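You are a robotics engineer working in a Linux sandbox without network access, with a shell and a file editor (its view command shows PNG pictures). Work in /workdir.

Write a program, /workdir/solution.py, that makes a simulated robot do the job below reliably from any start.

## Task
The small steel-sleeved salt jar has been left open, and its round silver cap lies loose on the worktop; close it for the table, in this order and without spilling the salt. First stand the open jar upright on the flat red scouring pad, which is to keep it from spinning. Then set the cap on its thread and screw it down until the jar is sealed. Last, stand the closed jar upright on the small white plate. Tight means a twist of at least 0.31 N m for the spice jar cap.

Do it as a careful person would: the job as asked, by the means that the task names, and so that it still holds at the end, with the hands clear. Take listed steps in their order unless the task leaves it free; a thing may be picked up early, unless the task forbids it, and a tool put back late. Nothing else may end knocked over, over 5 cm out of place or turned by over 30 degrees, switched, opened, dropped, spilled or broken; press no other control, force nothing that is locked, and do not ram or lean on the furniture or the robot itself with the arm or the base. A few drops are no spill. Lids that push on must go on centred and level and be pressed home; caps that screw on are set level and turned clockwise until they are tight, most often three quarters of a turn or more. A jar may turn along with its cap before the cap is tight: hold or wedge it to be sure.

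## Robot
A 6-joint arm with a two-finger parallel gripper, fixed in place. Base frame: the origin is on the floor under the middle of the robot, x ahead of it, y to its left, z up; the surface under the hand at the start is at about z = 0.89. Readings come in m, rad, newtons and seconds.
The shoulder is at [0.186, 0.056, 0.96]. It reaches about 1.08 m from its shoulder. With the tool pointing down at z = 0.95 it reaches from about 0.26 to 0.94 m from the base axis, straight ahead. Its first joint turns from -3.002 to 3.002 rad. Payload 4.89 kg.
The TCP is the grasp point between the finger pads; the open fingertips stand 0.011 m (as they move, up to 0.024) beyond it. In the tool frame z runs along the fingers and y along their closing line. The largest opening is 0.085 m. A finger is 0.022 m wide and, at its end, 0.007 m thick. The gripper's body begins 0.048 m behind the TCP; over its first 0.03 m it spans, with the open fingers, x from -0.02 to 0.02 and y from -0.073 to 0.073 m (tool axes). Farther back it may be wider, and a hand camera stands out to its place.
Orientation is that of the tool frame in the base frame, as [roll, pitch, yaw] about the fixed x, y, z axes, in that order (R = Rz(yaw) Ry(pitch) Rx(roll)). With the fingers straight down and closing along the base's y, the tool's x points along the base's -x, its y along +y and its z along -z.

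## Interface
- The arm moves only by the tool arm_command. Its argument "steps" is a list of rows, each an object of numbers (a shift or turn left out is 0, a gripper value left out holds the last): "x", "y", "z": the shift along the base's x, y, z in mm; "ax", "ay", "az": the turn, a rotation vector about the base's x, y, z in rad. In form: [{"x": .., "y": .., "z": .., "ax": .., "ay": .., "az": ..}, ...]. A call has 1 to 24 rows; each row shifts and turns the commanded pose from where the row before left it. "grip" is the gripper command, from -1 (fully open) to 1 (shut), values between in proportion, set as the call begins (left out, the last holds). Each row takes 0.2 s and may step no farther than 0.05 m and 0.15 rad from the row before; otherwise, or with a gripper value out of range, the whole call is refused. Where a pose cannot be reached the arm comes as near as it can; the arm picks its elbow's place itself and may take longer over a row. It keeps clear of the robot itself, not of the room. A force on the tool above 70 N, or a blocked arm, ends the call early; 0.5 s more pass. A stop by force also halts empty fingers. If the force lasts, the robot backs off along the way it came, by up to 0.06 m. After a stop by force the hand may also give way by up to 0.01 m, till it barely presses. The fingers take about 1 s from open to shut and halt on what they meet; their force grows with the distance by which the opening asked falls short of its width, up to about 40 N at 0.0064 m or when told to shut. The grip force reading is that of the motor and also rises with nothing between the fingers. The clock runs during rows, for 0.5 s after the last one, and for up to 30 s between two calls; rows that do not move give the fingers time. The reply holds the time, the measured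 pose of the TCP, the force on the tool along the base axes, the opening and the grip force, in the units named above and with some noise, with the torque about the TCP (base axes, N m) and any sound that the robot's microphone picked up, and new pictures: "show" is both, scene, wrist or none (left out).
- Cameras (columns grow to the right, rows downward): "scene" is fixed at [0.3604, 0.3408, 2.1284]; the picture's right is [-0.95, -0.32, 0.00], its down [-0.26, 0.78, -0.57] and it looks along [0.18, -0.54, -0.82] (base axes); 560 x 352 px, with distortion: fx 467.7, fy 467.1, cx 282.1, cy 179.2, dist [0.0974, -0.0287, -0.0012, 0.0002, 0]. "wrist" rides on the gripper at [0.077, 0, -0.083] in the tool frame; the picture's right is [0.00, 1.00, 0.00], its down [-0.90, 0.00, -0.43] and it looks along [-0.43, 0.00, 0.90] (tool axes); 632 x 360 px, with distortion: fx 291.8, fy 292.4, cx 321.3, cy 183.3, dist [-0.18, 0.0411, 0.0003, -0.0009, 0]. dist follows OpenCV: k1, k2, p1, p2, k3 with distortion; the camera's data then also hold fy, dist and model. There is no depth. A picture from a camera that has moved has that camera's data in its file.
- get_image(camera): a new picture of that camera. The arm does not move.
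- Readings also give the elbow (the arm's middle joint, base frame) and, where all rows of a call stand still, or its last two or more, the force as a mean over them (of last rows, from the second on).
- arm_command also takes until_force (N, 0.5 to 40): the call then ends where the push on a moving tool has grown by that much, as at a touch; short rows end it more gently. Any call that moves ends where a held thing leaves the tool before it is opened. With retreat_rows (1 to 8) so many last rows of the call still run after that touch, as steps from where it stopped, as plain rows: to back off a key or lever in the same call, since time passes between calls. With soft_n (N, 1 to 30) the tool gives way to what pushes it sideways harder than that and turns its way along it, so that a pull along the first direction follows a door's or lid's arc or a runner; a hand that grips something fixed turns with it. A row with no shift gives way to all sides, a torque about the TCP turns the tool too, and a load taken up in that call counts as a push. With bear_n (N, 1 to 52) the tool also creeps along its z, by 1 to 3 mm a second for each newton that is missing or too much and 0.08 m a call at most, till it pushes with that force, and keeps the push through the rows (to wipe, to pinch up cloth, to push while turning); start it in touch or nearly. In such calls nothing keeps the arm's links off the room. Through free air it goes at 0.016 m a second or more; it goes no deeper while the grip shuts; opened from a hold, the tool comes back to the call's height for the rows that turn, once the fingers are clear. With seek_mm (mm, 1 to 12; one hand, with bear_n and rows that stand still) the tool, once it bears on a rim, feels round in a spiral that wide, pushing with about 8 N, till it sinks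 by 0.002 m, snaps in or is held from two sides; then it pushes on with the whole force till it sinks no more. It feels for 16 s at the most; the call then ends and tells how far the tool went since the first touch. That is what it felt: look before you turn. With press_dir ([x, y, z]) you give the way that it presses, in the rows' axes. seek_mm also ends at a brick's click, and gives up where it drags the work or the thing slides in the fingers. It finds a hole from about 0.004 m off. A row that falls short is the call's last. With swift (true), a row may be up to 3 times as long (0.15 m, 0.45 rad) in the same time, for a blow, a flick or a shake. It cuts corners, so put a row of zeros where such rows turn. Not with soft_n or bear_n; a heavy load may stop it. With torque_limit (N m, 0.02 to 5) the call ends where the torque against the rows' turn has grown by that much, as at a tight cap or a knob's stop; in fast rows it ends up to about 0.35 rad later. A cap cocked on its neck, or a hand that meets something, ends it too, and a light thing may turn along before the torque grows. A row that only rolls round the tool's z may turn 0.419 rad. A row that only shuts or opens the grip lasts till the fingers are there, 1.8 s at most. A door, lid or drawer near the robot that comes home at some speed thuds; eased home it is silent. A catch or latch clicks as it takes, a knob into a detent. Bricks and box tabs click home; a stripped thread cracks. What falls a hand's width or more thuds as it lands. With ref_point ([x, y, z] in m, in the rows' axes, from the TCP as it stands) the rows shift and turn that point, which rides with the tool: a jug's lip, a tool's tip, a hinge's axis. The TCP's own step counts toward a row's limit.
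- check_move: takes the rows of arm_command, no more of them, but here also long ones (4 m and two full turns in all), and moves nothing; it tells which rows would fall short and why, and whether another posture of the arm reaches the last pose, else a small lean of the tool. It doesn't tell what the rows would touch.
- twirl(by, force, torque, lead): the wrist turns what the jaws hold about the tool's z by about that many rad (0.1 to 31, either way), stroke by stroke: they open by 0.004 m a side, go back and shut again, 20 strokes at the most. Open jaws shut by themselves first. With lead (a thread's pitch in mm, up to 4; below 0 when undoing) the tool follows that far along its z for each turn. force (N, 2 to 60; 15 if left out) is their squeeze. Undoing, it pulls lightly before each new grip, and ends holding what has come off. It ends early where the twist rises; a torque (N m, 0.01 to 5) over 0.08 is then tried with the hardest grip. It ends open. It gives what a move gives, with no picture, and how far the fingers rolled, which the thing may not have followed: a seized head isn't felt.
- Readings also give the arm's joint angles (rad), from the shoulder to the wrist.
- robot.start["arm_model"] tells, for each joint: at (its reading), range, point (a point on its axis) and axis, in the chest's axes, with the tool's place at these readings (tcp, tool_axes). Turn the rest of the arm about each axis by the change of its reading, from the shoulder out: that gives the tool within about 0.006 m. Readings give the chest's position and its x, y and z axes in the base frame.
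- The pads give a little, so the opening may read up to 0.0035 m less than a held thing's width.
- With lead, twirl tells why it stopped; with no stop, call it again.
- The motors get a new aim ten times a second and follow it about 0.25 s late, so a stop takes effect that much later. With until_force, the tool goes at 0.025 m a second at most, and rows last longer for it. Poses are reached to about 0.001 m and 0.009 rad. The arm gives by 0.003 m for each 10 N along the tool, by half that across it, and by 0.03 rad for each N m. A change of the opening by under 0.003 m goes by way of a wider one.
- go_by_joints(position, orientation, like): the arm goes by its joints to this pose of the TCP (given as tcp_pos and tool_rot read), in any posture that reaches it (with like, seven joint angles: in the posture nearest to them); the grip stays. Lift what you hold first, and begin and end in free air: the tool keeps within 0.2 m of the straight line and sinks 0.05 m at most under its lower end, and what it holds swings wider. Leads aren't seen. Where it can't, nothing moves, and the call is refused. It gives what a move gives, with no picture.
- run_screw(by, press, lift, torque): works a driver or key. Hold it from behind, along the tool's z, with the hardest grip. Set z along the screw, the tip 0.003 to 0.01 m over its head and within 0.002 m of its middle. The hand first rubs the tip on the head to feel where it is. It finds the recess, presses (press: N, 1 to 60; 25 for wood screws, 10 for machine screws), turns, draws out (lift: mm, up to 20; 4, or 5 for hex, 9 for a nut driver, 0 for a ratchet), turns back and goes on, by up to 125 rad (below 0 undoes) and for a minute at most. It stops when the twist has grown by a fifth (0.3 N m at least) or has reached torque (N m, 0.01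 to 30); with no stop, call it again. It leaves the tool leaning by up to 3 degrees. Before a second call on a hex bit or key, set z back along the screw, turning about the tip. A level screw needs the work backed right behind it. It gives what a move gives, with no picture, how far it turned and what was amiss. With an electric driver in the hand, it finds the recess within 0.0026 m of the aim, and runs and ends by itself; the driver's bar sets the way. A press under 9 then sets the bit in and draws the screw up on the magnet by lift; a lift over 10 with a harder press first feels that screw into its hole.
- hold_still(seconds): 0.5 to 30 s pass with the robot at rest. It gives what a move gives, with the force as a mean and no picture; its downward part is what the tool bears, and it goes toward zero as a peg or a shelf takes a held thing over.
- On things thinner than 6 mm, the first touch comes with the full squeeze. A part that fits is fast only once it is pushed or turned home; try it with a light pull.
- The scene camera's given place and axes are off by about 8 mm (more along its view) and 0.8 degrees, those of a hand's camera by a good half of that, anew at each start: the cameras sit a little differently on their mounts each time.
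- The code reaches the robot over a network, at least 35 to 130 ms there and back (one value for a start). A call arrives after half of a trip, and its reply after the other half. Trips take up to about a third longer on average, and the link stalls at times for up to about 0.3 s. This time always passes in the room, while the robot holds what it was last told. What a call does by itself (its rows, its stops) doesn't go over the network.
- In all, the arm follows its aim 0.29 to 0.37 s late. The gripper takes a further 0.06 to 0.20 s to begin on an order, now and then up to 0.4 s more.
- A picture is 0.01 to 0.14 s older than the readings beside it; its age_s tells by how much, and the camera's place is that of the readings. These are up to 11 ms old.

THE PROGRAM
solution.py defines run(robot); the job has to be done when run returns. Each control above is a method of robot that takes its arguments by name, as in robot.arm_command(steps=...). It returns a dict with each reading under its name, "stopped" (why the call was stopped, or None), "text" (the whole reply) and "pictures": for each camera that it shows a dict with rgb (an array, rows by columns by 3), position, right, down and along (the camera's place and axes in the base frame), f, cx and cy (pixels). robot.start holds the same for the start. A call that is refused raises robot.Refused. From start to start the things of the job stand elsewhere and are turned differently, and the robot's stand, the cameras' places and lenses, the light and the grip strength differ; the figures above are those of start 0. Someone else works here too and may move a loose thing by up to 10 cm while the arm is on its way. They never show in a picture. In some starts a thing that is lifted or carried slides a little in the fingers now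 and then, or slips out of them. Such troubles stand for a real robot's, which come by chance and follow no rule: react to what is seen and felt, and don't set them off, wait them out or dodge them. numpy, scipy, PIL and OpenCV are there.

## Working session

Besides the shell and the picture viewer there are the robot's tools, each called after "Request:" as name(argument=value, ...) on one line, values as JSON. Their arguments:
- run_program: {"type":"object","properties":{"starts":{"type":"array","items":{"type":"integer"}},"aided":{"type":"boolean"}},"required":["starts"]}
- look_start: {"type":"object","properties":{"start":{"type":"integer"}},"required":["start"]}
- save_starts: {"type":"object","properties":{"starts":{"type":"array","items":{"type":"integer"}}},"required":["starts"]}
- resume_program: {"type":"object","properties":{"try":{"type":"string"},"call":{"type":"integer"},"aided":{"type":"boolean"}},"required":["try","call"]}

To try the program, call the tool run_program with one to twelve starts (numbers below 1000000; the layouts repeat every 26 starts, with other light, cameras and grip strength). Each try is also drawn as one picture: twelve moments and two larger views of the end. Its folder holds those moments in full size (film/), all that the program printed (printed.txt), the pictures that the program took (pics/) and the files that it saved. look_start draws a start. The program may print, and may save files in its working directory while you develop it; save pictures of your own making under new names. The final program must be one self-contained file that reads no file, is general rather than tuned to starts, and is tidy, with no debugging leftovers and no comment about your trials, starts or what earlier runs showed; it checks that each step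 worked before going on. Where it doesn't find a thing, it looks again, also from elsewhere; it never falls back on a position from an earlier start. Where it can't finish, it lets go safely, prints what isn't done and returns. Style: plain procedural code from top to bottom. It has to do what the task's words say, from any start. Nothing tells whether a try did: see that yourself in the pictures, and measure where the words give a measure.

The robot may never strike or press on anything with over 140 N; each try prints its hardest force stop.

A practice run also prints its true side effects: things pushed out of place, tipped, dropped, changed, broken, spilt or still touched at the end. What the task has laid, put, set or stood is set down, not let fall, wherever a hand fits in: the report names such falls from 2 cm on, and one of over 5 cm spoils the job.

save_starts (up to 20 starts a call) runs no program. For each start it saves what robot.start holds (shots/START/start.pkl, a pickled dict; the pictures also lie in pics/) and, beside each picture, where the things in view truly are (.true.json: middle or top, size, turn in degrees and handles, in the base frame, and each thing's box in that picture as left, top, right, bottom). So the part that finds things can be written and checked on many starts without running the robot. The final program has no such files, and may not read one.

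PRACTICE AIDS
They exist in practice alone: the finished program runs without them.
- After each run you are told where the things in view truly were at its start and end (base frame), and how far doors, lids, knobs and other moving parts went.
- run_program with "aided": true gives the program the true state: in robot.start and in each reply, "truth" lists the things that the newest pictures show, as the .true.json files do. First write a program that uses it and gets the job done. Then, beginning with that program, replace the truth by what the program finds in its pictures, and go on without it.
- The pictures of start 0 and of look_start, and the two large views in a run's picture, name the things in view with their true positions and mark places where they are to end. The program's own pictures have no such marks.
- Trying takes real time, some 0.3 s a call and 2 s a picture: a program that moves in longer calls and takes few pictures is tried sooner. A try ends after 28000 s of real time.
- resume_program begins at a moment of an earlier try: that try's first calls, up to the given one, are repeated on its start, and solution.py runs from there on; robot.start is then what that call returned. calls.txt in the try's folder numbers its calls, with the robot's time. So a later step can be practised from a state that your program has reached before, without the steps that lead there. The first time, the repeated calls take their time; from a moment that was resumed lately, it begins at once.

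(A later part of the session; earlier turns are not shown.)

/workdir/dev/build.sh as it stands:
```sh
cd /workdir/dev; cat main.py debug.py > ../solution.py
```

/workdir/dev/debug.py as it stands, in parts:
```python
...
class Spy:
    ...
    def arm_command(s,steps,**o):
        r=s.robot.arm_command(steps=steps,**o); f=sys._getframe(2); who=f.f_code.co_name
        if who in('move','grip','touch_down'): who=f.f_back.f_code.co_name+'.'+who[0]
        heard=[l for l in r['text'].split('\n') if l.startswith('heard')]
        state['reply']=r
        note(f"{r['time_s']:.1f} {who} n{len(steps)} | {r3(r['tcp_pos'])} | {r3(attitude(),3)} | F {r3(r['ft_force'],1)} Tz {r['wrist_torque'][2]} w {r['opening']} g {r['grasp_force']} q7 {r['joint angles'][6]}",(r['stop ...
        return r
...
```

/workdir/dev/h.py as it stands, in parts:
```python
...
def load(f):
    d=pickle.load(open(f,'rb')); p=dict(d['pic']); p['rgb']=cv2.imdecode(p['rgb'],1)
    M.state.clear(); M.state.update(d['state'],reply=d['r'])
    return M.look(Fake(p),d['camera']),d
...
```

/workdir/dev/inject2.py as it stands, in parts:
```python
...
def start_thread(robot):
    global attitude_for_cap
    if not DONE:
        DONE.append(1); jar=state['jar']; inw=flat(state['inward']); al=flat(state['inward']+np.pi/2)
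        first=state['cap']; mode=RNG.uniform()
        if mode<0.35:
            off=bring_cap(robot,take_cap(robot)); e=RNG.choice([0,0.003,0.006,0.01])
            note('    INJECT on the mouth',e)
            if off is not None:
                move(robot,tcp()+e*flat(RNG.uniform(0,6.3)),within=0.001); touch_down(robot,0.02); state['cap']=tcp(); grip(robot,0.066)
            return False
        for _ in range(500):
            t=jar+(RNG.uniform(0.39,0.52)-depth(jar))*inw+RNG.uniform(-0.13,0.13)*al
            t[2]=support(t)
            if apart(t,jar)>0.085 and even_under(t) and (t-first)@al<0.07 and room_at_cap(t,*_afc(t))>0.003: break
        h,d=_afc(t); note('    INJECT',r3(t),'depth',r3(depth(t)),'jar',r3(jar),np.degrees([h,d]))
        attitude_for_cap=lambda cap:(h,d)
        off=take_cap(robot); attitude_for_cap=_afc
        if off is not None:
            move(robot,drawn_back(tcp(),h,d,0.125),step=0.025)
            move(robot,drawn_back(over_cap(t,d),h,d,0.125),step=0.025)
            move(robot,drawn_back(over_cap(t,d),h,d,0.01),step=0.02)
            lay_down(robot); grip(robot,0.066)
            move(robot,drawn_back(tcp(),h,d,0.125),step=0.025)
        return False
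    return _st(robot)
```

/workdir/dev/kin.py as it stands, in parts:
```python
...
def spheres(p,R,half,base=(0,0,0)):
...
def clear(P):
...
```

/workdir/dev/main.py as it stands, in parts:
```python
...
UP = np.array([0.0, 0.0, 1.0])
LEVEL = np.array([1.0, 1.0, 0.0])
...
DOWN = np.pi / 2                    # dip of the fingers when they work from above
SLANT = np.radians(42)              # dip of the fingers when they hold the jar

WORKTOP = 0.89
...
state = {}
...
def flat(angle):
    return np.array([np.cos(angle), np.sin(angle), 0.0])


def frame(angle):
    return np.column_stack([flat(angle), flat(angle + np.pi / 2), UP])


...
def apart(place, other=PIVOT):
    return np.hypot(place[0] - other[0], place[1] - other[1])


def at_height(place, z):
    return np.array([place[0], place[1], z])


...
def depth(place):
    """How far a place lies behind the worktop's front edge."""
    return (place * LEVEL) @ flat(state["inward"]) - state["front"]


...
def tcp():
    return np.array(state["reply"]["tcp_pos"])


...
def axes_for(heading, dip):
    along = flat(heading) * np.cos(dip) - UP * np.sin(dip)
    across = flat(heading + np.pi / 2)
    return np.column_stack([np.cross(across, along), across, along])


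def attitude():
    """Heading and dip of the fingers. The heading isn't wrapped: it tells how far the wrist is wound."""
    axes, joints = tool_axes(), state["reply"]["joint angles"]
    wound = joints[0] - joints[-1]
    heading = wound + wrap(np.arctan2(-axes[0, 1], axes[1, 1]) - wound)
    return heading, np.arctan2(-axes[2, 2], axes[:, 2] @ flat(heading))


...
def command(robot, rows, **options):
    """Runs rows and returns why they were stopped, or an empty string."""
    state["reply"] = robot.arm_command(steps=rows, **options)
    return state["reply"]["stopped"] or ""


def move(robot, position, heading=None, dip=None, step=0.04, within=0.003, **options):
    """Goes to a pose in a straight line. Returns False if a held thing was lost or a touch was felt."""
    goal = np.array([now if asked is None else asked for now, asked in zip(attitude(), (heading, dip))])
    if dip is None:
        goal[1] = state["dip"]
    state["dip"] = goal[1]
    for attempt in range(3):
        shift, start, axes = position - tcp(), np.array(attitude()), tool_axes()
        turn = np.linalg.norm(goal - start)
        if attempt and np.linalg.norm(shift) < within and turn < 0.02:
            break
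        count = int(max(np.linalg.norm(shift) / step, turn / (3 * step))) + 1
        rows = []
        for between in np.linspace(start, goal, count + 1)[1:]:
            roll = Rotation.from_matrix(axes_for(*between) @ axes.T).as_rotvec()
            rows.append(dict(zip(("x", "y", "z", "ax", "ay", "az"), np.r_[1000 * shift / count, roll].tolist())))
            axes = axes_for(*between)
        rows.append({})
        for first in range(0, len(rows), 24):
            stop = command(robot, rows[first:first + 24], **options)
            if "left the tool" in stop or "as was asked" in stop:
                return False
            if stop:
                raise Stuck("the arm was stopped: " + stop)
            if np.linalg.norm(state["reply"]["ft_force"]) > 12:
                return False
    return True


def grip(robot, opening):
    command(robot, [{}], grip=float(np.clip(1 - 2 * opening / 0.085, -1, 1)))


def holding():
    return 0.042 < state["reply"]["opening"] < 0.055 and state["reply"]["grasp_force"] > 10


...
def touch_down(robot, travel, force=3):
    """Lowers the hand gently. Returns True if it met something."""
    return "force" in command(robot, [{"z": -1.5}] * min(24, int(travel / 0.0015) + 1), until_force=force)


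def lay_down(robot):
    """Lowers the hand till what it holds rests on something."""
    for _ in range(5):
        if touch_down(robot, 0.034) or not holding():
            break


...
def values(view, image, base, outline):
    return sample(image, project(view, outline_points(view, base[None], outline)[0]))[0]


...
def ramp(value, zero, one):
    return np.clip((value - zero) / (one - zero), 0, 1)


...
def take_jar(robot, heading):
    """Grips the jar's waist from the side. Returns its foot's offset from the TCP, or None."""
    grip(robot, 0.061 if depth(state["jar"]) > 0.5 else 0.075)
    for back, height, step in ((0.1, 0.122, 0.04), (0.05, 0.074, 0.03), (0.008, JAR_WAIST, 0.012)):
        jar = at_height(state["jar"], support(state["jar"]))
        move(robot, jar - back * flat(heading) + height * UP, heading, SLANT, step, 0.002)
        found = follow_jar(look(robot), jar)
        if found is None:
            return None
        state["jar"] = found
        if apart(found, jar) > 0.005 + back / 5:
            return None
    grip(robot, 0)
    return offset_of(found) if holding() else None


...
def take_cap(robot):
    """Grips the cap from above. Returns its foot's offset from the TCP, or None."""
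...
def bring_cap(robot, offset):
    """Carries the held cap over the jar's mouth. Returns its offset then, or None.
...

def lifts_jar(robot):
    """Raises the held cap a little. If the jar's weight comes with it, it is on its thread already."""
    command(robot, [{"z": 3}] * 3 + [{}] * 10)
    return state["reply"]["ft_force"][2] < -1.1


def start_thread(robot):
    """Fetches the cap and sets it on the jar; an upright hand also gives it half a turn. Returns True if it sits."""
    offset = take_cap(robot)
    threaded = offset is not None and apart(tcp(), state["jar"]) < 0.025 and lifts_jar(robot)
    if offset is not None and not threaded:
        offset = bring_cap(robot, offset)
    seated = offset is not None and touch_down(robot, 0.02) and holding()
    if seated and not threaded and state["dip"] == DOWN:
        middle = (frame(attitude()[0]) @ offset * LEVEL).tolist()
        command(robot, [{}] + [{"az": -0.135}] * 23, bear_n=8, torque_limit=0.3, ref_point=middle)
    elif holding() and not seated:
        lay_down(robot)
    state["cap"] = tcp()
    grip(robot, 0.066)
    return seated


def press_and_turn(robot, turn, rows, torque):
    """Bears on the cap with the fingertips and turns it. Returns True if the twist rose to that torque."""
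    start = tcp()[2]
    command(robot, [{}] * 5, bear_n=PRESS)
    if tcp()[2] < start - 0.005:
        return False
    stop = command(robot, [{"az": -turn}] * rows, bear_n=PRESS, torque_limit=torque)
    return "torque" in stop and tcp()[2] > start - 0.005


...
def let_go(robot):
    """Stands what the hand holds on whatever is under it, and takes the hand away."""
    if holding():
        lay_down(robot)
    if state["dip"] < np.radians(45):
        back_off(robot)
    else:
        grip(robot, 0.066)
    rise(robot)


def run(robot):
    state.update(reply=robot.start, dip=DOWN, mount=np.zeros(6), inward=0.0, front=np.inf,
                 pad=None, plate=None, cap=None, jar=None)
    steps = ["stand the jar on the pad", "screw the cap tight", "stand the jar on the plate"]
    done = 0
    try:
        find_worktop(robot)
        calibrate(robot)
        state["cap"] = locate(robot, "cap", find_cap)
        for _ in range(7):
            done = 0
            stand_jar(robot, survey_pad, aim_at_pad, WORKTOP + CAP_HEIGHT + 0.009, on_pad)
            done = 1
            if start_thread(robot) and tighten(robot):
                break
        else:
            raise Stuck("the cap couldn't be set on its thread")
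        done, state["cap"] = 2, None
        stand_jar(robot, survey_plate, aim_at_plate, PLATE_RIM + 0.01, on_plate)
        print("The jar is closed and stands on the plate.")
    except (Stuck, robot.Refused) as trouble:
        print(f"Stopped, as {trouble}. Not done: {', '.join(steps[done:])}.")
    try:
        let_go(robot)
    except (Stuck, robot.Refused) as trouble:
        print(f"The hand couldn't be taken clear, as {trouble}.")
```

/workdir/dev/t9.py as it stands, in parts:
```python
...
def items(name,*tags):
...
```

```bash
cd /workdir/dev; python3 - <<'E'
import pickle,glob,os,json
for f in sorted(glob.glob('/workdir/runs/053_start622/[0-9]*.pkl'),key=lambda f:int(os.path.basename(f).split('_')[0]))[13:24]:
    r=pickle.load(open(f,'rb'))['r']; print(os.path.basename(f),[ (k,r[k]) for k in r if 'leant' in k or 'hardest' in k])
for f in glob.glob('/workdir/shots/24/pics/*.true.json'):
    d=json.load(open(f)); T=d if isinstance(d,list) else d.get('things')
    for t in T:
        if t['name'] in('mug','ladle','serving spoon','narrow turner','wide turner'): print(t['name'],t.get('centre'),t.get('size'),t.get('yaw'))
E
ls /workdir/runs/053_start622/film
```

```text
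14_take_jar.pkl []
15_take_jar.pkl []
16_take_jar.pkl [('the forearm leant on something, up to 43 N', ''), ('hardest press of base, trunk or arm so far', '43 N')]
17_carry.pkl [('hardest press of base, trunk or arm so far', '44 N')]
18_carry.pkl [('hardest press of base, trunk or arm so far', '44 N')]
19_carry.pkl [('hardest press of base, trunk or arm so far', '44 N')]
20_carry.pkl [('hardest press of base, trunk or arm so far', '44 N')]
21_carry.pkl [('hardest press of base, trunk or arm so far', '44 N')]
22_carry.pkl [('hardest press of base, trunk or arm so far', '44 N')]
23_carry.pkl [('hardest press of base, trunk or arm so far', '44 N')]
24_carry.pkl [('hardest press of base, trunk or arm so far', '44 N')]
ladle [0.793, -0.164, 1.326] [0.076, 0.034, 0.255] -38.0
serving spoon [0.796, -0.201, 1.323] [0.058, 0.016, 0.262] -38.0
narrow turner [0.794, -0.249, 1.327] [0.062, 0.009, 0.252] -38.0
mug [0.63, 0.02, 0.937] [0.116, 0.078, 0.095] 110.0
wide turner [0.796, -0.294, 1.32] [0.116, 0.008, 0.266] -38.0
ladle [0.793, -0.164, 1.326] [0.076, 0.034, 0.255] -38.0
serving spoon [0.796, -0.201, 1.323] [0.058, 0.016, 0.262] -38.0
narrow turner [0.794, -0.249, 1.327] [0.062, 0.009, 0.252] -38.0
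mug [0.63, 0.02, 0.937] [0.116, 0.078, 0.095] 110.0
wide turner [0.796, -0.294, 1.32] [0.116, 0.008, 0.266] -38.0
00_0s.png
01_16s.png
02_28s.png
03_47s.png
04_70s.png
05_91s.png
06_113s.png
07_137s.png
08_162s.png
09_192s.png
10_220s.png
11_256s.png
```

```bash
cd /workdir/dev; cat > dips.py <<'E'
import sys,glob,numpy as np
from kin import *
import main as M
done={}
for d in sorted(glob.glob('/workdir/runs/0[345]*_start*'),reverse=True):
    s=int(d.split('start')[-1]); lay=s%26
    if lay==7 or lay in done or not glob.glob(d+'/log.txt') or '049_' in d: continue
    L=open(d+'/log.txt').read().split('\n'); cap=None; g=None
    for l in L:
        p=l.split()
        if not p: continue
        if p[0]=='T' and p[1]=='cap' and cap is None: cap=np.array([float(p[2]),float(p[3]),0])
        if p[0]=='find' and p[1]=='CAP' and p[2]!='None' and cap is None: cap=np.array([float(p[2]),float(p[3]),0])
        if p[0][0].isdigit() and p[1]=='take_jar.g' and float(l.split(' g ')[1].split()[0])>10 and g is None:
            q=l.split('|'); g=np.array(list(map(float,q[1].split()+q[2].split())))
    if g is None or cap is None: continue
    done[lay]=(g,np.round((np.array([0.54,-0.13,0])-cap)/0.05)*0.05)
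for lay,(g,sh) in sorted(done.items(),key=lambda kv:kv[1][0][0]+kv[1][1][0]):
    row=[]
    for dip in (42,44,46,48):
        u=M.flat(g[3]); res={}
        for back,up,tag in ((0.092,0.058,0),(0.042,0.01,0),(0.02,0.005,0),(0,0,0),(0,0.024,0),(0.04,0.024,0),(0.1,0.024,0),(0.16,0.024,0),(0,0.044,1),(0.04,0.054,1),(0.1,0.054,1)):
            S,K=spheres(M.at_height(g[:3],0.954+up)-back*u+sh,M.axes_for(g[3],np.radians(dip)),0.028,(sh[0],sh[1],0))
            c=clear({k:v for k,v in S.items() if k!='fing'}); res[tag]=min(res.get(tag,(9,)),c)
        row.append(' '.join(f'{1000*c[0]:3.0f} {c[1]:3s}/{c[2]:4s}' for c in res.values()))
    print(f'{lay:2d} {g[0]+sh[0]+0.008-0.3:.3f} h{g[3]:.2f}',' | '.join(row))
E
python3 dips.py
```

```text
18 0.568 h-0.24  12 w2 /mug   30 cam/mug  |  19 w2 /mug   32 cam/mug  |  24 cam/mug   35 cam/mug  |  25 cam/mug   28 w3 /la0 
23 0.572 h-0.21  22 w2 /mug   42 w3 /la0  |  28 w2 /mug   35 w3 /la0  |  35 w2 /mug   28 w3 /la0  |  33 w2 /la0   21 w3 /la0 
24 0.575 h-0.22  -3 cam/mug    9 cam/mug  |  -3 cam/mug   12 cam/mug  |  -2 cam/mug   16 cam/mug  |  -1 cam/mug   20 cam/mug 
19 0.584 h-0.27  14 w2 /mug   35 w3 /la0  |  21 w2 /mug   27 w3 /la0  |  22 cam/mug   20 w3 /la0  |  23 cam/mug   12 w3 /la0 
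 5 0.584 h-0.25   9 w2 /mug   33 cam/mug  |  15 cam/mug   32 w3 /la0  |  15 cam/mug   25 w3 /la0  |  16 cam/mug   18 w3 /la0 
13 0.585 h-0.13  28 w2 /mug   35 w3 /la0  |  34 w2 /mug   28 w3 /la0  |  32 w2 /la0   20 w3 /la0  |  24 w2 /la0   13 w3 /la0 
 6 0.586 h-0.26  12 w2 /mug   36 cam/mug  |  16 cam/mug   29 w3 /la0  |  16 cam/mug   22 w3 /la0  |  17 cam/mug   15 w3 /la0 
 3 0.588 h-0.16  11 w2 /mug   32 cam/mug  |  18 w2 /mug   34 cam/mug  |  19 cam/mug   29 w3 /la0  |  20 cam/mug   22 w3 /la0 
16 0.594 h-0.27  15 w2 /mug   28 w3 /la0  |  21 cam/mug   21 w3 /la0  |  21 cam/mug   13 w3 /la0  |  17 w2 /la0    6 w3 /la0 
21 0.596 h-0.12  21 w2 /mug   33 w3 /la0  |  27 w2 /mug   26 w3 /la0  |  30 w2 /la0   19 w3 /la0  |  23 w2 /la0   12 w3 /la0 
 2 0.597 h-0.10  16 w2 /mug   37 w3 /la0  |  22 w2 /mug   30 w3 /la0  |  25 cam/mug   24 w3 /la0  |  25 cam/mug   18 w3 /la0 
 0 0.598 h-0.19  17 w2 /mug   31 w3 /la0  |  24 w2 /mug   23 w3 /la0  |  24 cam/mug   16 w3 /la0  |  20 w2 /la0    9 w2 /la0 
14 0.598 h-0.17   9 w2 /mug   34 cam/mug  |  15 cam/mug   30 w3 /la0  |  15 cam/mug   23 w3 /la0  |  16 cam/mug   17 w3 /la0 
17 0.604 h-0.27  10 cam/mug   27 w2 /la0  |  10 cam/mug   20 w2 /la0  |  11 cam/mug   12 w2 /la0  |  11 cam/mug    5 w2 /la0 
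12 0.605 h-0.19  16 w2 /mug   27 w2 /la0  |  22 cam/mug   20 w2 /la0  |  22 cam/mug   12 w2 /la0  |  17 w2 /la0    5 w2 /la0 
 1 0.605 h-0.20  17 w2 /mug   26 w2 /la0  |  21 cam/mug   18 w2 /la0  |  21 cam/mug   11 w2 /la0  |  16 w2 /la0    4 w2 /la0 
15 0.608 h-0.15   3 cam/mug   29 cam/mug  |   3 cam/mug   31 cam/mug  |   3 cam/mug   28 w2 /la0  |   4 cam/mug   22 w2 /la0 
 4 0.609 h-0.14  30 w2 /mug   18 w2 /la0  |  25 w2 /la0   10 w2 /la0  |  17 w2 /la0    3 w2 /la0  |   9 w3 /la0   -5 w2 /la0 
22 0.615 h-0.19  23 w2 /mug   16 w2 /la0  |  23 w3 /la0    8 w2 /la0  |  14 w3 /la0    1 w2 /la0  |   6 w3 /la0   -7 w2 /la0 
10 0.637 h-0.20  20 w3 /la0    7 w2 /la0  |  12 w3 /la0   -0 w3 /la0  |   4 w3 /la0   -7 w3 /la0  |  -3 w3 /la0  -13 w3 /la0 
25 0.640 h-0.18  17 w2 /mug   13 w2 /la0  |  18 w3 /la0    7 w2 /la0  |  11 w3 /la0    1 w2 /la0  |   4 w3 /la0   -4 w2 /la0 
 8 0.649 h-0.51  -0 cam/mug   30 w2 /la0  |  -0 cam/mug   25 w2 /la0  |   1 cam/mug   20 w2 /la0  |   2 cam/mug   17 w2 /la0 
20 0.654 h-0.12  15 w3 /la0    1 w3 /la0  |   8 w3 /la0   -6 w3 /la0  |   1 w3 /la0  -11 w3 /la0  |  -5 w3 /la0  -15 w3 /la0 
11 0.661 h-0.10  20 w2 /mug   12 w3 /la0  |  18 w3 /la0    8 w3 /la0  |  13 w3 /la0    4 w3 /la0  |   9 w3 /la0    2 w3 /la0 
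 9 0.668 h-0.55  14 w2 /mug   48 w2 /la0  |  19 cam/mug   44 w2 /la0  |  20 cam/mug   41 w2 /la0  |  21 cam/mug   39 w2 /la0 
```

```bash
cd /workdir/dev; python3 - <<'E'
s=open('main.py').read()
def rep(a,b):
    global s
    assert s.count(a)==1,(s.count(a),a)
    s=s.replace(a,b)
a=s.index('def lifts_jar'); b=s.index('def press_and_turn')
s=s[:a]+'''def lifts_jar(robot):
    """Raises the held cap a little. If the jar's weight comes with it, it is on its thread already."""
    return not command(robot, [{"z": 3}] * 3 + [{}] * 10) and state["reply"]["mean force"][2] < -0.9


def start_thread(robot):
    """Fetches the cap, sets it on the jar and gives it half a turn. Returns True if it got that far.

    A hand that had to lean has no room to turn: it leaves the cap on the jar, to be gripped anew.
    """
    offset = take_cap(robot)
    if offset is not None and not (apart(tcp(), state["jar"]) < 0.025 and lifts_jar(robot)):
        offset, state["half_turned"] = bring_cap(robot, offset), False
    seated = offset is not None and touch_down(robot, 0.02) and holding()
    if seated and state["dip"] == DOWN and not state["half_turned"]:
        middle = (frame(attitude()[0]) @ offset * LEVEL).tolist()
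        command(robot, [{}] + [{"az": -0.135}] * 23, bear_n=8, torque_limit=0.3, ref_point=middle)
        state["half_turned"] = True
    elif holding() and not seated:
        lay_down(robot)
    state["cap"] = tcp()
    grip(robot, 0.066)
    return seated and state["half_turned"]


'''+s[b:]
rep('''state["reply"]["mean force"][2] < -0.9''','''state["reply"].get("mean force", UP)[2] < -0.9''')
rep('''                 pad=None, plate=None, cap=None, jar=None)''','''                 pad=None, plate=None, cap=None, jar=None, half_turned=False)''')
rep('''SLANT = np.radians(42)              # dip of the fingers when they hold the jar
''','''SLANT = np.radians(42)              # least dip of the fingers when they hold the jar
''')
rep('''def move(robot, position''','''def arm_leans():
    return "leant on" in state["reply"]["text"]


def move(robot, position''')
rep('''            if np.linalg.norm(state["reply"]["ft_force"]) > 12:
''','''            if np.linalg.norm(state["reply"]["ft_force"]) > 12 or arm_leans():
''')
rep('''    """Grips the jar's waist from the side. Returns its foot's offset from the TCP, or None."""
    grip(robot, 0.061 if depth(state["jar"]) > 0.5 else 0.075)
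''','''    """Grips the jar's waist from the side. Returns its foot's offset from the TCP, or None.

    Where the hanging utensils allow it, the hand dips more, which keeps the wrist over the crockery.
    """
    dip = SLANT + np.radians(3) * ramp(depth(state["jar"]), 0.63, 0.59)
    grip(robot, 0.061 if depth(state["jar"]) > 0.5 else 0.075)
''')
rep('''        move(robot, jar - back * flat(heading) + height * UP, heading, SLANT, step, 0.002)
''','''        place = jar - back * flat(heading) + height * UP
        if not move(robot, place, heading, dip, step, 0.002) and arm_leans():
            dip += np.radians(3)
            move(robot, place, heading, dip, step, 0.002)
''')
rep('''    if state["dip"] < np.radians(45):
''','''    if state["dip"] < np.radians(49):
''')
open('main.py','w').write(s)
d=open('debug.py').read()
d=d.replace("""if l.startswith('heard')]""","""if l.startswith('heard') or 'leant' in l or 'out of reach' in l]
        if who=='lifts_jar': heard.append(str(r.get('mean force')))""")
open('debug.py','w').write(d)
E
awk 'length>120' main.py; sh build.sh; python3 - <<'E'
import pickle,glob
for f in glob.glob('/workdir/runs/053_start622/*.pkl'):
    r=pickle.load(open(f,'rb'))['r']
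    if 'mean force' in r: print(repr(r['mean force'])); break
print([ (s,s%26) for s in (648,665,651,642,629,628,646,631,640,641,632,633)])
E
```

```text
[-0.1, -0.02, 0.07]
[(648, 24), (665, 15), (651, 1), (642, 18), (629, 5), (628, 4), (646, 22), (631, 7), (640, 16), (641, 17), (632, 8), (633, 9)]
```

Request:
run_program(starts=[648,665,642,629,628,646,631,640,641,632], aided=true)

```text
start 648: the program ran to its end; ended at 210 s after 131 calls; force stops 0; side effects: none; picture: runs/054_start648/film.png
truly, at the start (base frame, m): rock salt jar middle [0.876, -0.108, 0.938], turned 155.0 degrees; scouring pad middle [0.382, -0.406, 0.895], turned 55.0 degrees; side plate middle [0.609, -0.536, 0.9], turned 158.0 degrees; wooden spatula middle [0.795, -0.345, 1.285], turned -38.0 degrees; palm scrubber middle [0.786, -0.382, 1.36], turned -150.0 degrees; wide turner middle [0.796, -0.294, 1.32], turned -38.0 degrees; cotton glove middle [0.785, -0.484, 1.342], its own corners [[0.731, -0.434, 1.339], [0.747, -0.465, 1.267], [0.822, -0.526, 1.265], [0.811, -0.497, 1.436]], 22% lying open; palm scrubber middle [0.804, -0.413, 1.352], turned -150.0 degrees; narrow turner middle [0.794, -0.249, 1.327], turned -38.0 degrees; spice jar cap middle [0.54, -0.18, 0.897], turned -90.0 degrees; serving spoon middle [0.796, -0.201, 1.323], turned -38.0 degrees; cotton glove middle [0.817, -0.48, 1.342], its own corners [[0.78, -0.438, 1.265], [0.791, -0.467, 1.436], [0.871, -0.53, 1.339], [0.855, -0.499, 1.267]], 23% lying open; ladle middle [0.793, -0.164, 1.326], turned -38.0 degrees; rubber glove middle [0.79, -0.6, 1.285], its own corners [[0.722, -0.561, 1.217], [0.725, -0.58, 1.226], [0.848, -0.634, 1.149], [0.825, -0.608, 1.449]], 15% lying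 open; rubber glove middle [0.812, -0.587, 1.285], its own corners [[0.746, -0.544, 1.217], [0.777, -0.579, 1.448], [0.876, -0.612, 1.149], [0.855, -0.594, 1.234]], 16% lying open
truly, at the end (base frame, m): rock salt jar middle [0.608, -0.536, 0.944], turned 115.0 degrees; scouring pad middle [0.382, -0.408, 0.895], turned 55.0 degrees; side plate middle [0.609, -0.536, 0.9], turned 158.0 degrees; spice jar cap middle [0.608, -0.536, 1.0], turned 57.0 degrees; wooden spatula middle [0.795, -0.345, 1.285], turned -38.0 degrees; wide turner middle [0.796, -0.294, 1.32], turned -38.0 degrees; palm scrubber middle [0.786, -0.382, 1.36], turned -150.0 degrees; narrow turner middle [0.794, -0.249, 1.327], turned -38.0 degrees; palm scrubber middle [0.804, -0.413, 1.352], turned -150.0 degrees; cotton glove middle [0.785, -0.484, 1.342], its own corners [[0.731, -0.434, 1.339], [0.747, -0.465, 1.267], [0.822, -0.526, 1.265], [0.811, -0.497, 1.436]], 22% lying open
truly, parts that move: strip light switch turns from -5 (shut) to 5 (open) degrees: 5 at the start, 5 to 5 on the way, 5 at the end; kitchen scale tare button slides from 0 (shut) to 2 (open) mm: -0 at the start, -0 to -0 on the way, -0 at the end; pepper mill head turns from 0 (shut) to 360 (open) degrees: 0 at the start, 0 to 0 on the way, 0 at the end; sesame mill head turns from 0 (shut) to 360 (open) degrees: -0 at the start, -0 to -0 on the way, -0 at the end; small tongs arm turns from 0 (shut) to 3 (open) degrees: -0 at the start, -0 to -0 on the way, -0 at the end
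The jar is closed and stands on the plate.

start 665: the program ran to its end; ended at 193 s after 125 calls; force stops 0; side effects: none; picture: runs/054_start665/film.png
truly, at the start (base frame, m): rock salt jar middle [0.956, -0.061, 0.938], turned -68.0 degrees; scouring pad middle [0.752, -0.184, 0.895], turned -52.0 degrees; side plate middle [0.528, -0.589, 0.9], turned 34.0 degrees; mug middle [0.68, 0.07, 0.937], turned 110.0 degrees; ladle middle [0.843, -0.114, 1.326], turned -38.0 degrees; spice jar cap middle [0.59, -0.13, 0.897], turned -90.0 degrees; serving spoon middle [0.846, -0.151, 1.323], turned -38.0 degrees
truly, at the end (base frame, m): rock salt jar middle [0.53, -0.589, 0.944], turned -116.0 degrees; scouring pad middle [0.752, -0.19, 0.895], turned -52.0 degrees; side plate middle [0.528, -0.589, 0.9], turned 34.0 degrees; spice jar cap middle [0.53, -0.589, 1.0], turned 74.0 degrees
truly, parts that move: pepper mill head turns from 0 (shut) to 360 (open) degrees: 0 at the start, 0 to 0 on the way, 0 at the end; sesame mill head turns from 0 (shut) to 360 (open) degrees: -0 at the start, -0 to -0 on the way, -0 at the end; strip light switch turns from -5 (shut) to 5 (open) degrees: 5 at the start, 5 to 5 on the way, 5 at the end
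The jar is closed and stands on the plate.

start 642: the program ran to its end; ended at 201 s after 129 calls; force stops 0; side effects: none; picture: runs/054_start642/film.png
truly, at the start (base frame, m): rock salt jar middle [0.915, -0.141, 0.938], turned -178.0 degrees; scouring pad middle [0.463, -0.358, 0.895], turned -138.0 degrees; side plate middle [0.587, -0.576, 0.9], turned 170.0 degrees; spice jar cap middle [0.59, -0.18, 0.897], turned -90.0 degrees; serving spoon middle [0.846, -0.201, 1.323], turned -38.0 degrees; ladle middle [0.843, -0.164, 1.326], turned -38.0 degrees; narrow turner middle [0.844, -0.249, 1.327], turned -38.0 degrees; wide turner middle [0.846, -0.294, 1.32], turned -38.0 degrees; wooden spatula middle [0.845, -0.345, 1.285], turned -38.0 degrees; palm scrubber middle [0.836, -0.382, 1.36], turned -150.0 degrees
truly, at the end (base frame, m): rock salt jar middle [0.587, -0.575, 0.944], turned 113.0 degrees; scouring pad middle [0.461, -0.367, 0.895], turned -138.0 degrees; side plate middle [0.587, -0.576, 0.9], turned 170.0 degrees; spice jar cap middle [0.587, -0.575, 1.0], turned 6.0 degrees
truly, parts that move: kitchen scale tare button slides from 0 (shut) to 2 (open) mm: -0 at the start, -0 to -0 on the way, -0 at the end; pepper mill head turns from 0 (shut) to 360 (open) degrees: 0 at the start, 0 to 0 on the way, 0 at the end; sesame mill head turns from 0 (shut) to 360 (open) degrees: -0 at the start, -0 to -0 on the way, -0 at the end; small tongs arm turns from 0 (shut) to 3 (open) degrees: -0 at the start, -0 to -0 on the way, -0 at the end
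The jar is closed and stands on the plate.

start 629: the program ran to its end; ended at 236 s after 149 calls; force stops 0; side effects: none; picture: runs/054_start629/film.png
truly, at the start (base frame, m): rock salt jar middle [0.885, -0.143, 0.938], turned -58.0 degrees; scouring pad middle [0.421, -0.315, 0.895], turned 70.0 degrees; side plate middle [0.597, -0.613, 0.9], turned -107.0 degrees; mug middle [0.63, 0.02, 0.937], turned 110.0 degrees; ladle middle [0.793, -0.164, 1.326], turned -38.0 degrees; spice jar cap middle [0.54, -0.18, 0.897], turned -90.0 degrees; serving spoon middle [0.796, -0.201, 1.323], turned -38.0 degrees; narrow turner middle [0.794, -0.249, 1.327], turned -38.0 degrees; wide turner middle [0.796, -0.294, 1.32], turned -38.0 degrees; cereal bowl middle [0.64, 0.22, 0.921], turned -90.0 degrees; tumbler middle [0.75, 0.13, 0.936], turned -90.0 degrees; wooden spatula middle [0.795, -0.345, 1.285], turned -38.0 degrees
truly, at the end (base frame, m): rock salt jar middle [0.596, -0.612, 0.944], turned -85.0 degrees; scouring pad middle [0.422, -0.318, 0.895], turned 69.0 degrees; side plate middle [0.597, -0.613, 0.9], turned -107.0 degrees; spice jar cap middle [0.596, -0.612, 1.0], turned -83.0 degrees; wooden spatula middle [0.795, -0.345, 1.285], turned -38.0 degrees; rubber glove middle [0.79, -0.599, 1.285], its own corners [[0.722, -0.561, 1.217], [0.725, -0.58, 1.226], [0.849, -0.634, 1.149], [0.825, -0.607, 1.449]], 15% lying open; cotton glove middle [0.785, -0.484, 1.342], its own corners [[0.731, -0.434, 1.339], [0.747, -0.465, 1.267], [0.822, -0.526, 1.265], [0.811, -0.497, 1.436]], 22% lying open; palm scrubber middle [0.786, -0.382, 1.36], turned -150.0 degrees; wide turner middle [0.796, -0.294, 1.32], turned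 -38.0 degrees; rubber glove middle [0.812, -0.586, 1.285], its own corners [[0.746, -0.544, 1.217], [0.777, -0.579, 1.448], [0.876, -0.611, 1.149], [0.855, -0.593, 1.234]], 16% lying open; palm scrubber middle [0.804, -0.413, 1.352], turned -150.0 degrees
truly, parts that move: cutlery drawer slides from 0 (shut) to 420 (open) mm: 0 at the start, 0 to 0 on the way, 0 at the end; kitchen scale tare button slides from 0 (shut) to 2 (open) mm: -0 at the start, -0 to -0 on the way, -0 at the end; pepper mill head turns from 0 (shut) to 360 (open) degrees: 0 at the start, 0 to 0 on the way, 0 at the end; sesame mill head turns from 0 (shut) to 360 (open) degrees: -0 at the start, -0 to -0 on the way, -0 at the end; small tongs arm turns from 0 (shut) to 3 (open) degrees: -0 at the start, -0 to -0 on the way, -0 at the end
The jar is closed and stands on the plate.

start 628: the program ran to its end; ended at 190 s after 126 calls; force stops 0; side effects: none; picture: runs/054_start628/film.png
truly, at the start (base frame, m): rock salt jar middle [0.908, -0.046, 0.938], turned -65.0 degrees; scouring pad middle [0.75, -0.185, 0.895], turned 165.0 degrees; side plate middle [0.429, -0.462, 0.9], turned 128.0 degrees; wooden spatula middle [0.795, -0.245, 1.285], turned -38.0 degrees; palm scrubber middle [0.786, -0.282, 1.36], turned -150.0 degrees; wide turner middle [0.796, -0.194, 1.32], turned -38.0 degrees; cotton glove middle [0.785, -0.384, 1.342], its own corners [[0.731, -0.334, 1.339], [0.747, -0.365, 1.267], [0.822, -0.426, 1.265], [0.811, -0.397, 1.436]], 22% lying open; palm scrubber middle [0.804, -0.313, 1.352], turned -150.0 degrees; narrow turner middle [0.794, -0.149, 1.327], turned -38.0 degrees; cotton glove middle [0.817, -0.38, 1.342], its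 own corners [[0.78, -0.338, 1.265], [0.791, -0.367, 1.436], [0.871, -0.43, 1.339], [0.855, -0.399, 1.267]], 23% lying open; rubber glove middle [0.79, -0.499, 1.285], its own corners [[0.722, -0.461, 1.217], [0.725, -0.48, 1.226], [0.849, -0.534, 1.149], [0.825, -0.507, 1.449]], 15% lying open; serving spoon middle [0.796, -0.101, 1.323], turned -38.0 degrees; spice jar cap middle [0.54, -0.08, 0.897], turned -90.0 degrees; rubber glove middle [0.812, -0.486, 1.285], its own corners [[0.746, -0.444, 1.217], [0.777, -0.479, 1.448], [0.876, -0.511, 1.149], [0.855, -0.493, 1.234]], 16% lying open; ladle middle [0.793, -0.064, 1.326], turned -38.0 degrees
truly, at the end (base frame, m): rock salt jar middle [0.428, -0.46, 0.944], turned -136.0 degrees; scouring pad middle [0.751, -0.185, 0.895], turned 165.0 degrees; side plate middle [0.429, -0.462, 0.9], turned 128.0 degrees; spice jar cap middle [0.428, -0.46, 1.0], turned -53.0 degrees
truly, parts that move: pepper mill head turns from 0 (shut) to 360 (open) degrees: 0 at the start, 0 to 0 on the way, 0 at the end; sesame mill head turns from 0 (shut) to 360 (open) degrees: -0 at the start, -0 to -0 on the way, -0 at the end
The jar is closed and stands on the plate.

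start 646: the program ran to its end; ended at 188 s after 126 calls; force stops 0; side effects: none; picture: runs/054_start646/film.png
truly, at the start (base frame, m): rock salt jar middle [0.966, -0.097, 0.938], turned 95.0 degrees; scouring pad middle [0.538, -0.333, 0.895], turned 11.0 degrees; side plate middle [0.462, -0.516, 0.9], turned 83.0 degrees; mug middle [0.68, 0.07, 0.937], turned 110.0 degrees; cereal bowl middle [0.69, 0.27, 0.921], turned -90.0 degrees; kitchen scale tare button middle [0.654, 0.405, 0.909], slid to -0.0 (shut 0.0, open 0.002)
truly, at the end (base frame, m): rock salt jar middle [0.459, -0.517, 0.944], turned 54.0 degrees; scouring pad middle [0.541, -0.335, 0.895], turned 11.0 degrees; side plate middle [0.462, -0.516, 0.9], turned 83.0 degrees; spice jar cap middle [0.459, -0.517, 1.0], turned 14.0 degrees
truly, parts that move: kitchen scale tare button slides from 0 (shut) to 2 (open) mm: -0 at the start, -0 to -0 on the way, -0 at the end; sesame mill head turns from 0 (shut) to 360 (open) degrees: -0 at the start, -0 to -0 on the way, -0 at the end; pepper mill head turns from 0 (shut) to 360 (open) degrees: 0 at the start, 0 to 0 on the way, 0 at the end
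The jar is closed and stands on the plate.

start 631: the program ran to its end; ended at 254 s after 168 calls; force stops 0; side effects: none; picture: runs/054_start631/film.png
truly, at the start (base frame, m): rock salt jar middle [0.69, -0.674, 0.938], turned 101.0 degrees; scouring pad middle [0.309, -0.556, 0.895], turned 73.0 degrees; side plate middle [0.176, -0.876, 0.9], turned -21.0 degrees; mug middle [0.566, -0.325, 0.937], turned 65.0 degrees; cereal bowl middle [0.714, -0.191, 0.921], turned -135.0 degrees; tumbler middle [0.728, -0.332, 0.936], turned -135.0 degrees; ladle middle [0.551, -0.571, 1.326], turned -83.0 degrees; spice jar cap middle [0.361, -0.403, 0.897], turned -135.0 degrees; kitchen scale tare button middle [0.784, -0.07, 0.909], slid to -0.0 (shut 0.0, open 0.002); serving spoon middle [0.527, -0.599, 1.323], turned -83.0 degrees
truly, at the end (base frame, m): rock salt jar middle [0.176, -0.875, 0.944], turned 81.0 degrees; scouring pad middle [0.313, -0.556, 0.895], turned 73.0 degrees; side plate middle [0.176, -0.876, 0.9], turned -21.0 degrees; spice jar cap middle [0.176, -0.875, 1.0], turned 100.0 degrees; rubber glove middle [0.241, -0.877, 1.285], its own corners [[0.22, -0.801, 1.217], [0.209, -0.817, 1.226], [0.258, -0.942, 1.149], [0.26, -0.907, 1.449]], 15% lying open; rubber glove middle [0.266, -0.883, 1.285], its own corners [[0.25, -0.806, 1.217], [0.246, -0.853, 1.448], [0.293, -0.945, 1.149], [0.291, -0.918, 1.234]], 16% lying open; wooden spatula middle [0.424, -0.7, 1.285], turned -83.0 degrees; cotton glove middle [0.319, -0.791, 1.342], its own corners [[0.316, -0.718, 1.339], [0.306, -0.751, 1.267], [0.316, -0.847, 1.265], [0.329, -0.819, 1.436]], 22% lying open; palm scrubber middle [0.383, -0.754,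 1.352], turned 165.0 degrees; palm scrubber middle [0.392, -0.72, 1.36], turned 165.0 degrees; cotton glove middle [0.344, -0.811, 1.342], its own corners [[0.348, -0.755, 1.265], [0.335, -0.783, 1.436], [0.347, -0.885, 1.339], [0.358, -0.851, 1.267]], 23% lying open; slotted wooden block middle [0.393, -0.923, 0.985], turned -135.0 degrees; wide turner middle [0.461, -0.665, 1.32], turned -83.0 degrees; sesame mill head middle [0.519, -0.811, 1.053], turned to -0.0 degrees (shut 0.0, open 360.0); sesame mill middle [0.519, -0.811, 0.959], turned -135.0 degrees; narrow turner middle [0.492, -0.632, 1.327], turned -83.0 degrees
truly, parts that move: kitchen scale tare button slides from 0 (shut) to 2 (open) mm: -0 at the start, -0 to -0 on the way, -0 at the end; pepper mill head turns from 0 (shut) to 360 (open) degrees: 0 at the start, 0 to 0 on the way, 0 at the end; sesame mill head turns from 0 (shut) to 360 (open) degrees: -0 at the start, -0 to -0 on the way, -0 at the end; small tongs arm turns from 0 (shut) to 3 (open) degrees: -0 at the start, -0 to -0 on the way, -0 at the end
The jar is closed and stands on the plate.

start 640: the program ran to its end; ended at 199 s after 133 calls; force stops 0; side effects: none; picture: runs/054_start640/film.png
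truly, at the start (base frame, m): rock salt jar middle [0.894, -0.157, 0.938], turned 19.0 degrees; scouring pad middle [0.752, -0.236, 0.895], turned -54.0 degrees; side plate middle [0.389, -0.616, 0.9], turned -178.0 degrees; wooden spatula middle [0.795, -0.345, 1.285], turned -38.0 degrees; wide turner middle [0.796, -0.294, 1.32], turned -38.0 degrees; palm scrubber middle [0.786, -0.382, 1.36], turned -150.0 degrees; narrow turner middle [0.794, -0.249, 1.327], turned -38.0 degrees; spice jar cap middle [0.54, -0.18, 0.897], turned -90.0 degrees; serving spoon middle [0.796, -0.201, 1.323], turned -38.0 degrees; palm scrubber middle [0.804, -0.413, 1.352], turned -150.0 degrees; cotton glove middle [0.785, -0.484, 1.342], its own corners [[0.731, -0.434, 1.339], [0.747, -0.465, 1.267], [0.822, -0.526, 1.265], [0.811, -0.497, 1.436]], 22% lying open; ladle middle [0.793, -0.164, 1.326], turned -38.0 degrees; cotton glove middle [0.817, -0.48, 1.342], its own corners [[0.78, -0.438, 1.265], [0.791, -0.467, 1.436], [0.871, -0.53, 1.339], [0.855, -0.499, 1.267]], 23% lying open; rubber glove middle [0.79, -0.599, 1.285], its own corners [[0.722, -0.561, 1.217], [0.725, -0.58, 1.226], [0.849, -0.634, 1.149], [0.825, -0.607, 1.449]], 15% lying open; rubber glove middle [0.812, -0.586, 1.285], its own corners [[0.746, -0.544, 1.217], [0.777, -0.579, 1.448], [0.876, -0.611, 1.149], [0.855, -0.593, 1.234]], 16% lying open
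truly, at the end (base frame, m): rock salt jar middle [0.389, -0.614, 0.944], turned -26.0 degrees; scouring pad middle [0.752, -0.237, 0.895], turned -55.0 degrees; side plate middle [0.389, -0.616, 0.9], turned -178.0 degrees; spice jar cap middle [0.389, -0.614, 1.0], turned 69.0 degrees
truly, parts that move: pepper mill head turns from 0 (shut) to 360 (open) degrees: 0 at the start, 0 to 0 on the way, 0 at the end; sesame mill head turns from 0 (shut) to 360 (open) degrees: -0 at the start, -0 to -0 on the way, -0 at the end; cutlery drawer slides from 0 (shut) to 420 (open) mm: 0 at the start, 0 to 0 on the way, 0 at the end; strip light switch turns from -5 (shut) to 5 (open) degrees: 5 at the start, 5 to 5 on the way, 5 at the end
The jar is closed and stands on the plate.

start 641: the program ran to its end; ended at 182 s after 119 calls; force stops 0; side effects: none; picture: runs/054_start641/film.png
truly, at the start (base frame, m): rock salt jar middle [0.904, -0.149, 0.938], turned 67.0 degrees; scouring pad middle [0.684, -0.314, 0.895], turned 132.0 degrees; side plate middle [0.614, -0.63, 0.9], turned -49.0 degrees; spice jar cap middle [0.54, -0.18, 0.897], turned -90.0 degrees
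truly, at the end (base frame, m): rock salt jar middle [0.615, -0.63, 0.944], turned 23.0 degrees; scouring pad middle [0.685, -0.315, 0.895], turned 131.0 degrees; side plate middle [0.614, -0.63, 0.9], turned -49.0 degrees; spice jar cap middle [0.615, -0.63, 1.0], turned -16.0 degrees; wooden spatula middle [0.795, -0.345, 1.285], turned -38.0 degrees; rubber glove middle [0.79, -0.599, 1.285], its own corners [[0.722, -0.561, 1.217], [0.725, -0.58, 1.226], [0.849, -0.634, 1.149], [0.825, -0.607, 1.449]], 15% lying open; cotton glove middle [0.785, -0.484, 1.342], its own corners [[0.731, -0.434, 1.339], [0.747, -0.465, 1.267], [0.822, -0.526, 1.265], [0.811, -0.497, 1.436]], 22% lying open; rubber glove middle [0.812, -0.586, 1.285], its own corners [[0.746, -0.544, 1.217], [0.777, -0.579, 1.448], [0.876, -0.611, 1.149], [0.855, -0.593, 1.234]], 16% lying open; palm scrubber middle [0.786, -0.382, 1.36], turned -150.0 degrees; palm scrubber middle [0.804, -0.413, 1.352], turned -150.0 degrees; wide turner middle [0.796, -0.294, 1.32], turned -38.0 degrees
truly, parts that move: pepper mill head turns from 0 (shut) to 360 (open) degrees: 0 at the start, 0 to 0 on the way, 0 at the end; sesame mill head turns from 0 (shut) to 360 (open) degrees: -0 at the start, -0 to -0 on the way, -0 at the end; cutlery drawer slides from 0 (shut) to 420 (open) mm: 0 at the start, 0 to 0 on the way, 0 at the end; kitchen scale tare button slides from 0 (shut) to 2 (open) mm: -0 at the start, -0 to -0 on the way, -0 at the end; small tongs arm turns from 0 (shut) to 3 (open) degrees: -0 at the start, -0 to -0 on the way, -0 at the end
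The jar is closed and stands on the plate.

start 632: the program ran to its end; ended at 184 s after 121 calls; force stops 0; side effects: none; picture: runs/054_start632/film.png
truly, at the start (base frame, m): rock salt jar middle [0.948, -0.064, 0.938], turned -92.0 degrees; scouring pad middle [0.648, -0.337, 0.895], turned -23.0 degrees; side plate middle [0.746, -0.551, 0.9], turned -59.0 degrees; mug middle [0.63, 0.12, 0.937], turned 110.0 degrees; cereal bowl middle [0.64, 0.32, 0.921], turned -90.0 degrees; ladle middle [0.793, -0.064, 1.326], turned -38.0 degrees
truly, at the end (base frame, m): rock salt jar middle [0.745, -0.549, 0.944], turned -111.0 degrees; scouring pad middle [0.649, -0.338, 0.895], turned -23.0 degrees; side plate middle [0.746, -0.551, 0.9], turned -59.0 degrees; spice jar cap middle [0.745, -0.549, 1.0], turned -7.0 degrees; rubber glove middle [0.79, -0.5, 1.285], its own corners [[0.722, -0.461, 1.217], [0.725, -0.48, 1.226], [0.849, -0.534, 1.149], [0.825, -0.508, 1.449]], 15% lying open; rubber glove middle [0.812, -0.487, 1.285], its own corners [[0.746, -0.444, 1.217], [0.777, -0.479, 1.448], [0.876, -0.512, 1.149], [0.855, -0.494, 1.234]], 16% lying open; wooden spatula middle [0.795, -0.245, 1.285], turned -38.0 degrees; cotton glove middle [0.785, -0.384, 1.342], its own corners [[0.731, -0.334, 1.339], [0.747, -0.365, 1.267], [0.822, -0.426, 1.265], [0.811, -0.397, 1.436]], 22% lying open; palm scrubber middle [0.804, -0.313, 1.352], turned -150.0 degrees; palm scrubber middle [0.786, -0.282, 1.36], turned -150.0 degrees; slotted wooden block middle [0.93, -0.425, 0.985], turned -90.0 degrees; cotton glove middle [0.817, -0.38, 1.342], its own corners [[0.78, -0.338, 1.265], [0.791, -0.367, 1.436], [0.871, -0.43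, 1.339], [0.855, -0.399, 1.267]], 23% lying open; wide turner middle [0.796, -0.194, 1.32], turned -38.0 degrees; sesame mill head middle [0.94, -0.257, 1.053], turned to -0.0 degrees (shut 0.0, open 360.0); sesame mill middle [0.94, -0.257, 0.959], turned -90.0 degrees; narrow turner middle [0.794, -0.149, 1.327], turned -38.0 degrees
truly, parts that move: sesame mill head turns from 0 (shut) to 360 (open) degrees: -0 at the start, -0 to -0 on the way, -0 at the end; pepper mill head turns from 0 (shut) to 360 (open) degrees: 0 at the start, 0 to 0 on the way, 0 at the end; small tongs arm turns from 0 (shut) to 3 (open) degrees: -0 at the start, -0 to -0 on the way, -0 at the end
The jar is closed and stands on the plate.
```

```bash
cd /workdir; cp dev/main.py solution.py; python3 dev/sum.py 054 | cut -c1-300; grep -c "leant" runs/054_start*/log.txt | tr '\n' ' ' | sed 's/runs.054_start//g; s/.log.txt//g'; echo; cd dev; python3 clr.py 054
```

```text
054_start628 t=190.1 pics=44 ang=260.0 Gj Gc TQ17 TQ3 Gj
054_start629 t=235.5 pics=51 ang=260.0 Gj touch@17 slid23@18 Gj Gc TQ16 TQ3 Gj
054_start631 t=254.3 pics=57 ang=258.0 Gj touch@15 slid21@16 Gj Gc TQ16 TQ3 Gj slid22@44 Gj
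054_start632 t=184.0 pics=43 ang=256.0 Gj Gc TQ17 TQ3 Gj
054_start640 t=198.6 pics=45 ang=258.0 Gj touch@15 slid23@16 Gc TQ17 TQ3 Gj
054_start641 t=181.5 pics=41 ang=259.0 Gj Gc TQ17 TQ3 Gj
054_start642 t=201.0 pics=44 ang=259.0 Gj Gc TQ17 TQ3 [153.2 tighten stopped in row 1: the held thing left the tool; the commande] pad moved 9mm@pic32 Gj
054_start646 t=187.8 pics=43 ang=258.0 Gj Gc TQ17 TQ3 Gj
054_start648 t=210.5 pics=46 ang=260.0 Gj Gc TQ17 TQ3 Gj
054_start665 t=192.8 pics=45 ang=261.0 Gj slid10@16 Gc TQ17 TQ3 pad moved 6mm@pic30 Gj
628:0 629:0 631:0 632:0 640:0 641:0 642:0 646:0 648:0 665:0 
628 -2 bring_cap/w2/wt0 | 2 tighten/w2/wt0 | 2 press_and_turn/w2/wt0 | 2 tighten/w3/wt0
629 21 take_jar/w2/mug | 24 take_jar/cam/mug | 25 carry/w2/mug | 29 carry/cam/mug
632 5 take_jar/fing/pcorn | 5 carry/box/rg | 10 carry/fing/pcorn | 13 take_jar/w2/mug
640 3 bring_cap/w2/la0 | 14 tighten/w2/nt0 | 15 tighten/box/nt0 | 15 tighten/box/wt0
641 20 press_and_turn/box/ws0 | 20 tighten/box/ws0 | 22 press_and_turn/fing/ws0 | 22 take_jar/w2/mug
642 22 take_jar/w2/mug | 26 carry/w2/mug
646 22 take_jar/fing/pcorn | 24 carry/w3/la0 | 28 carry/fing/pcorn | 28 take_jar/w2/mug
648 13 take_jar/w2/mug | 18 carry/w2/mug | 20 take_jar/cam/mug | 22 carry/cam/mug
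665 11 take_jar/w2/mug | 16 carry/w2/mug | 26 tighten/box/wt0
```

```bash
cd /workdir/dev; cp main.py main_v8.py; sed 's/mode<0.35/mode<0.3/; s/RNG.choice(\[0,0.003,0.006,0.01\])/0.0/' inject2.py > inject5.py; cat main.py debug.py inject5.py > ../solution.py
```

```text
(no output)
```

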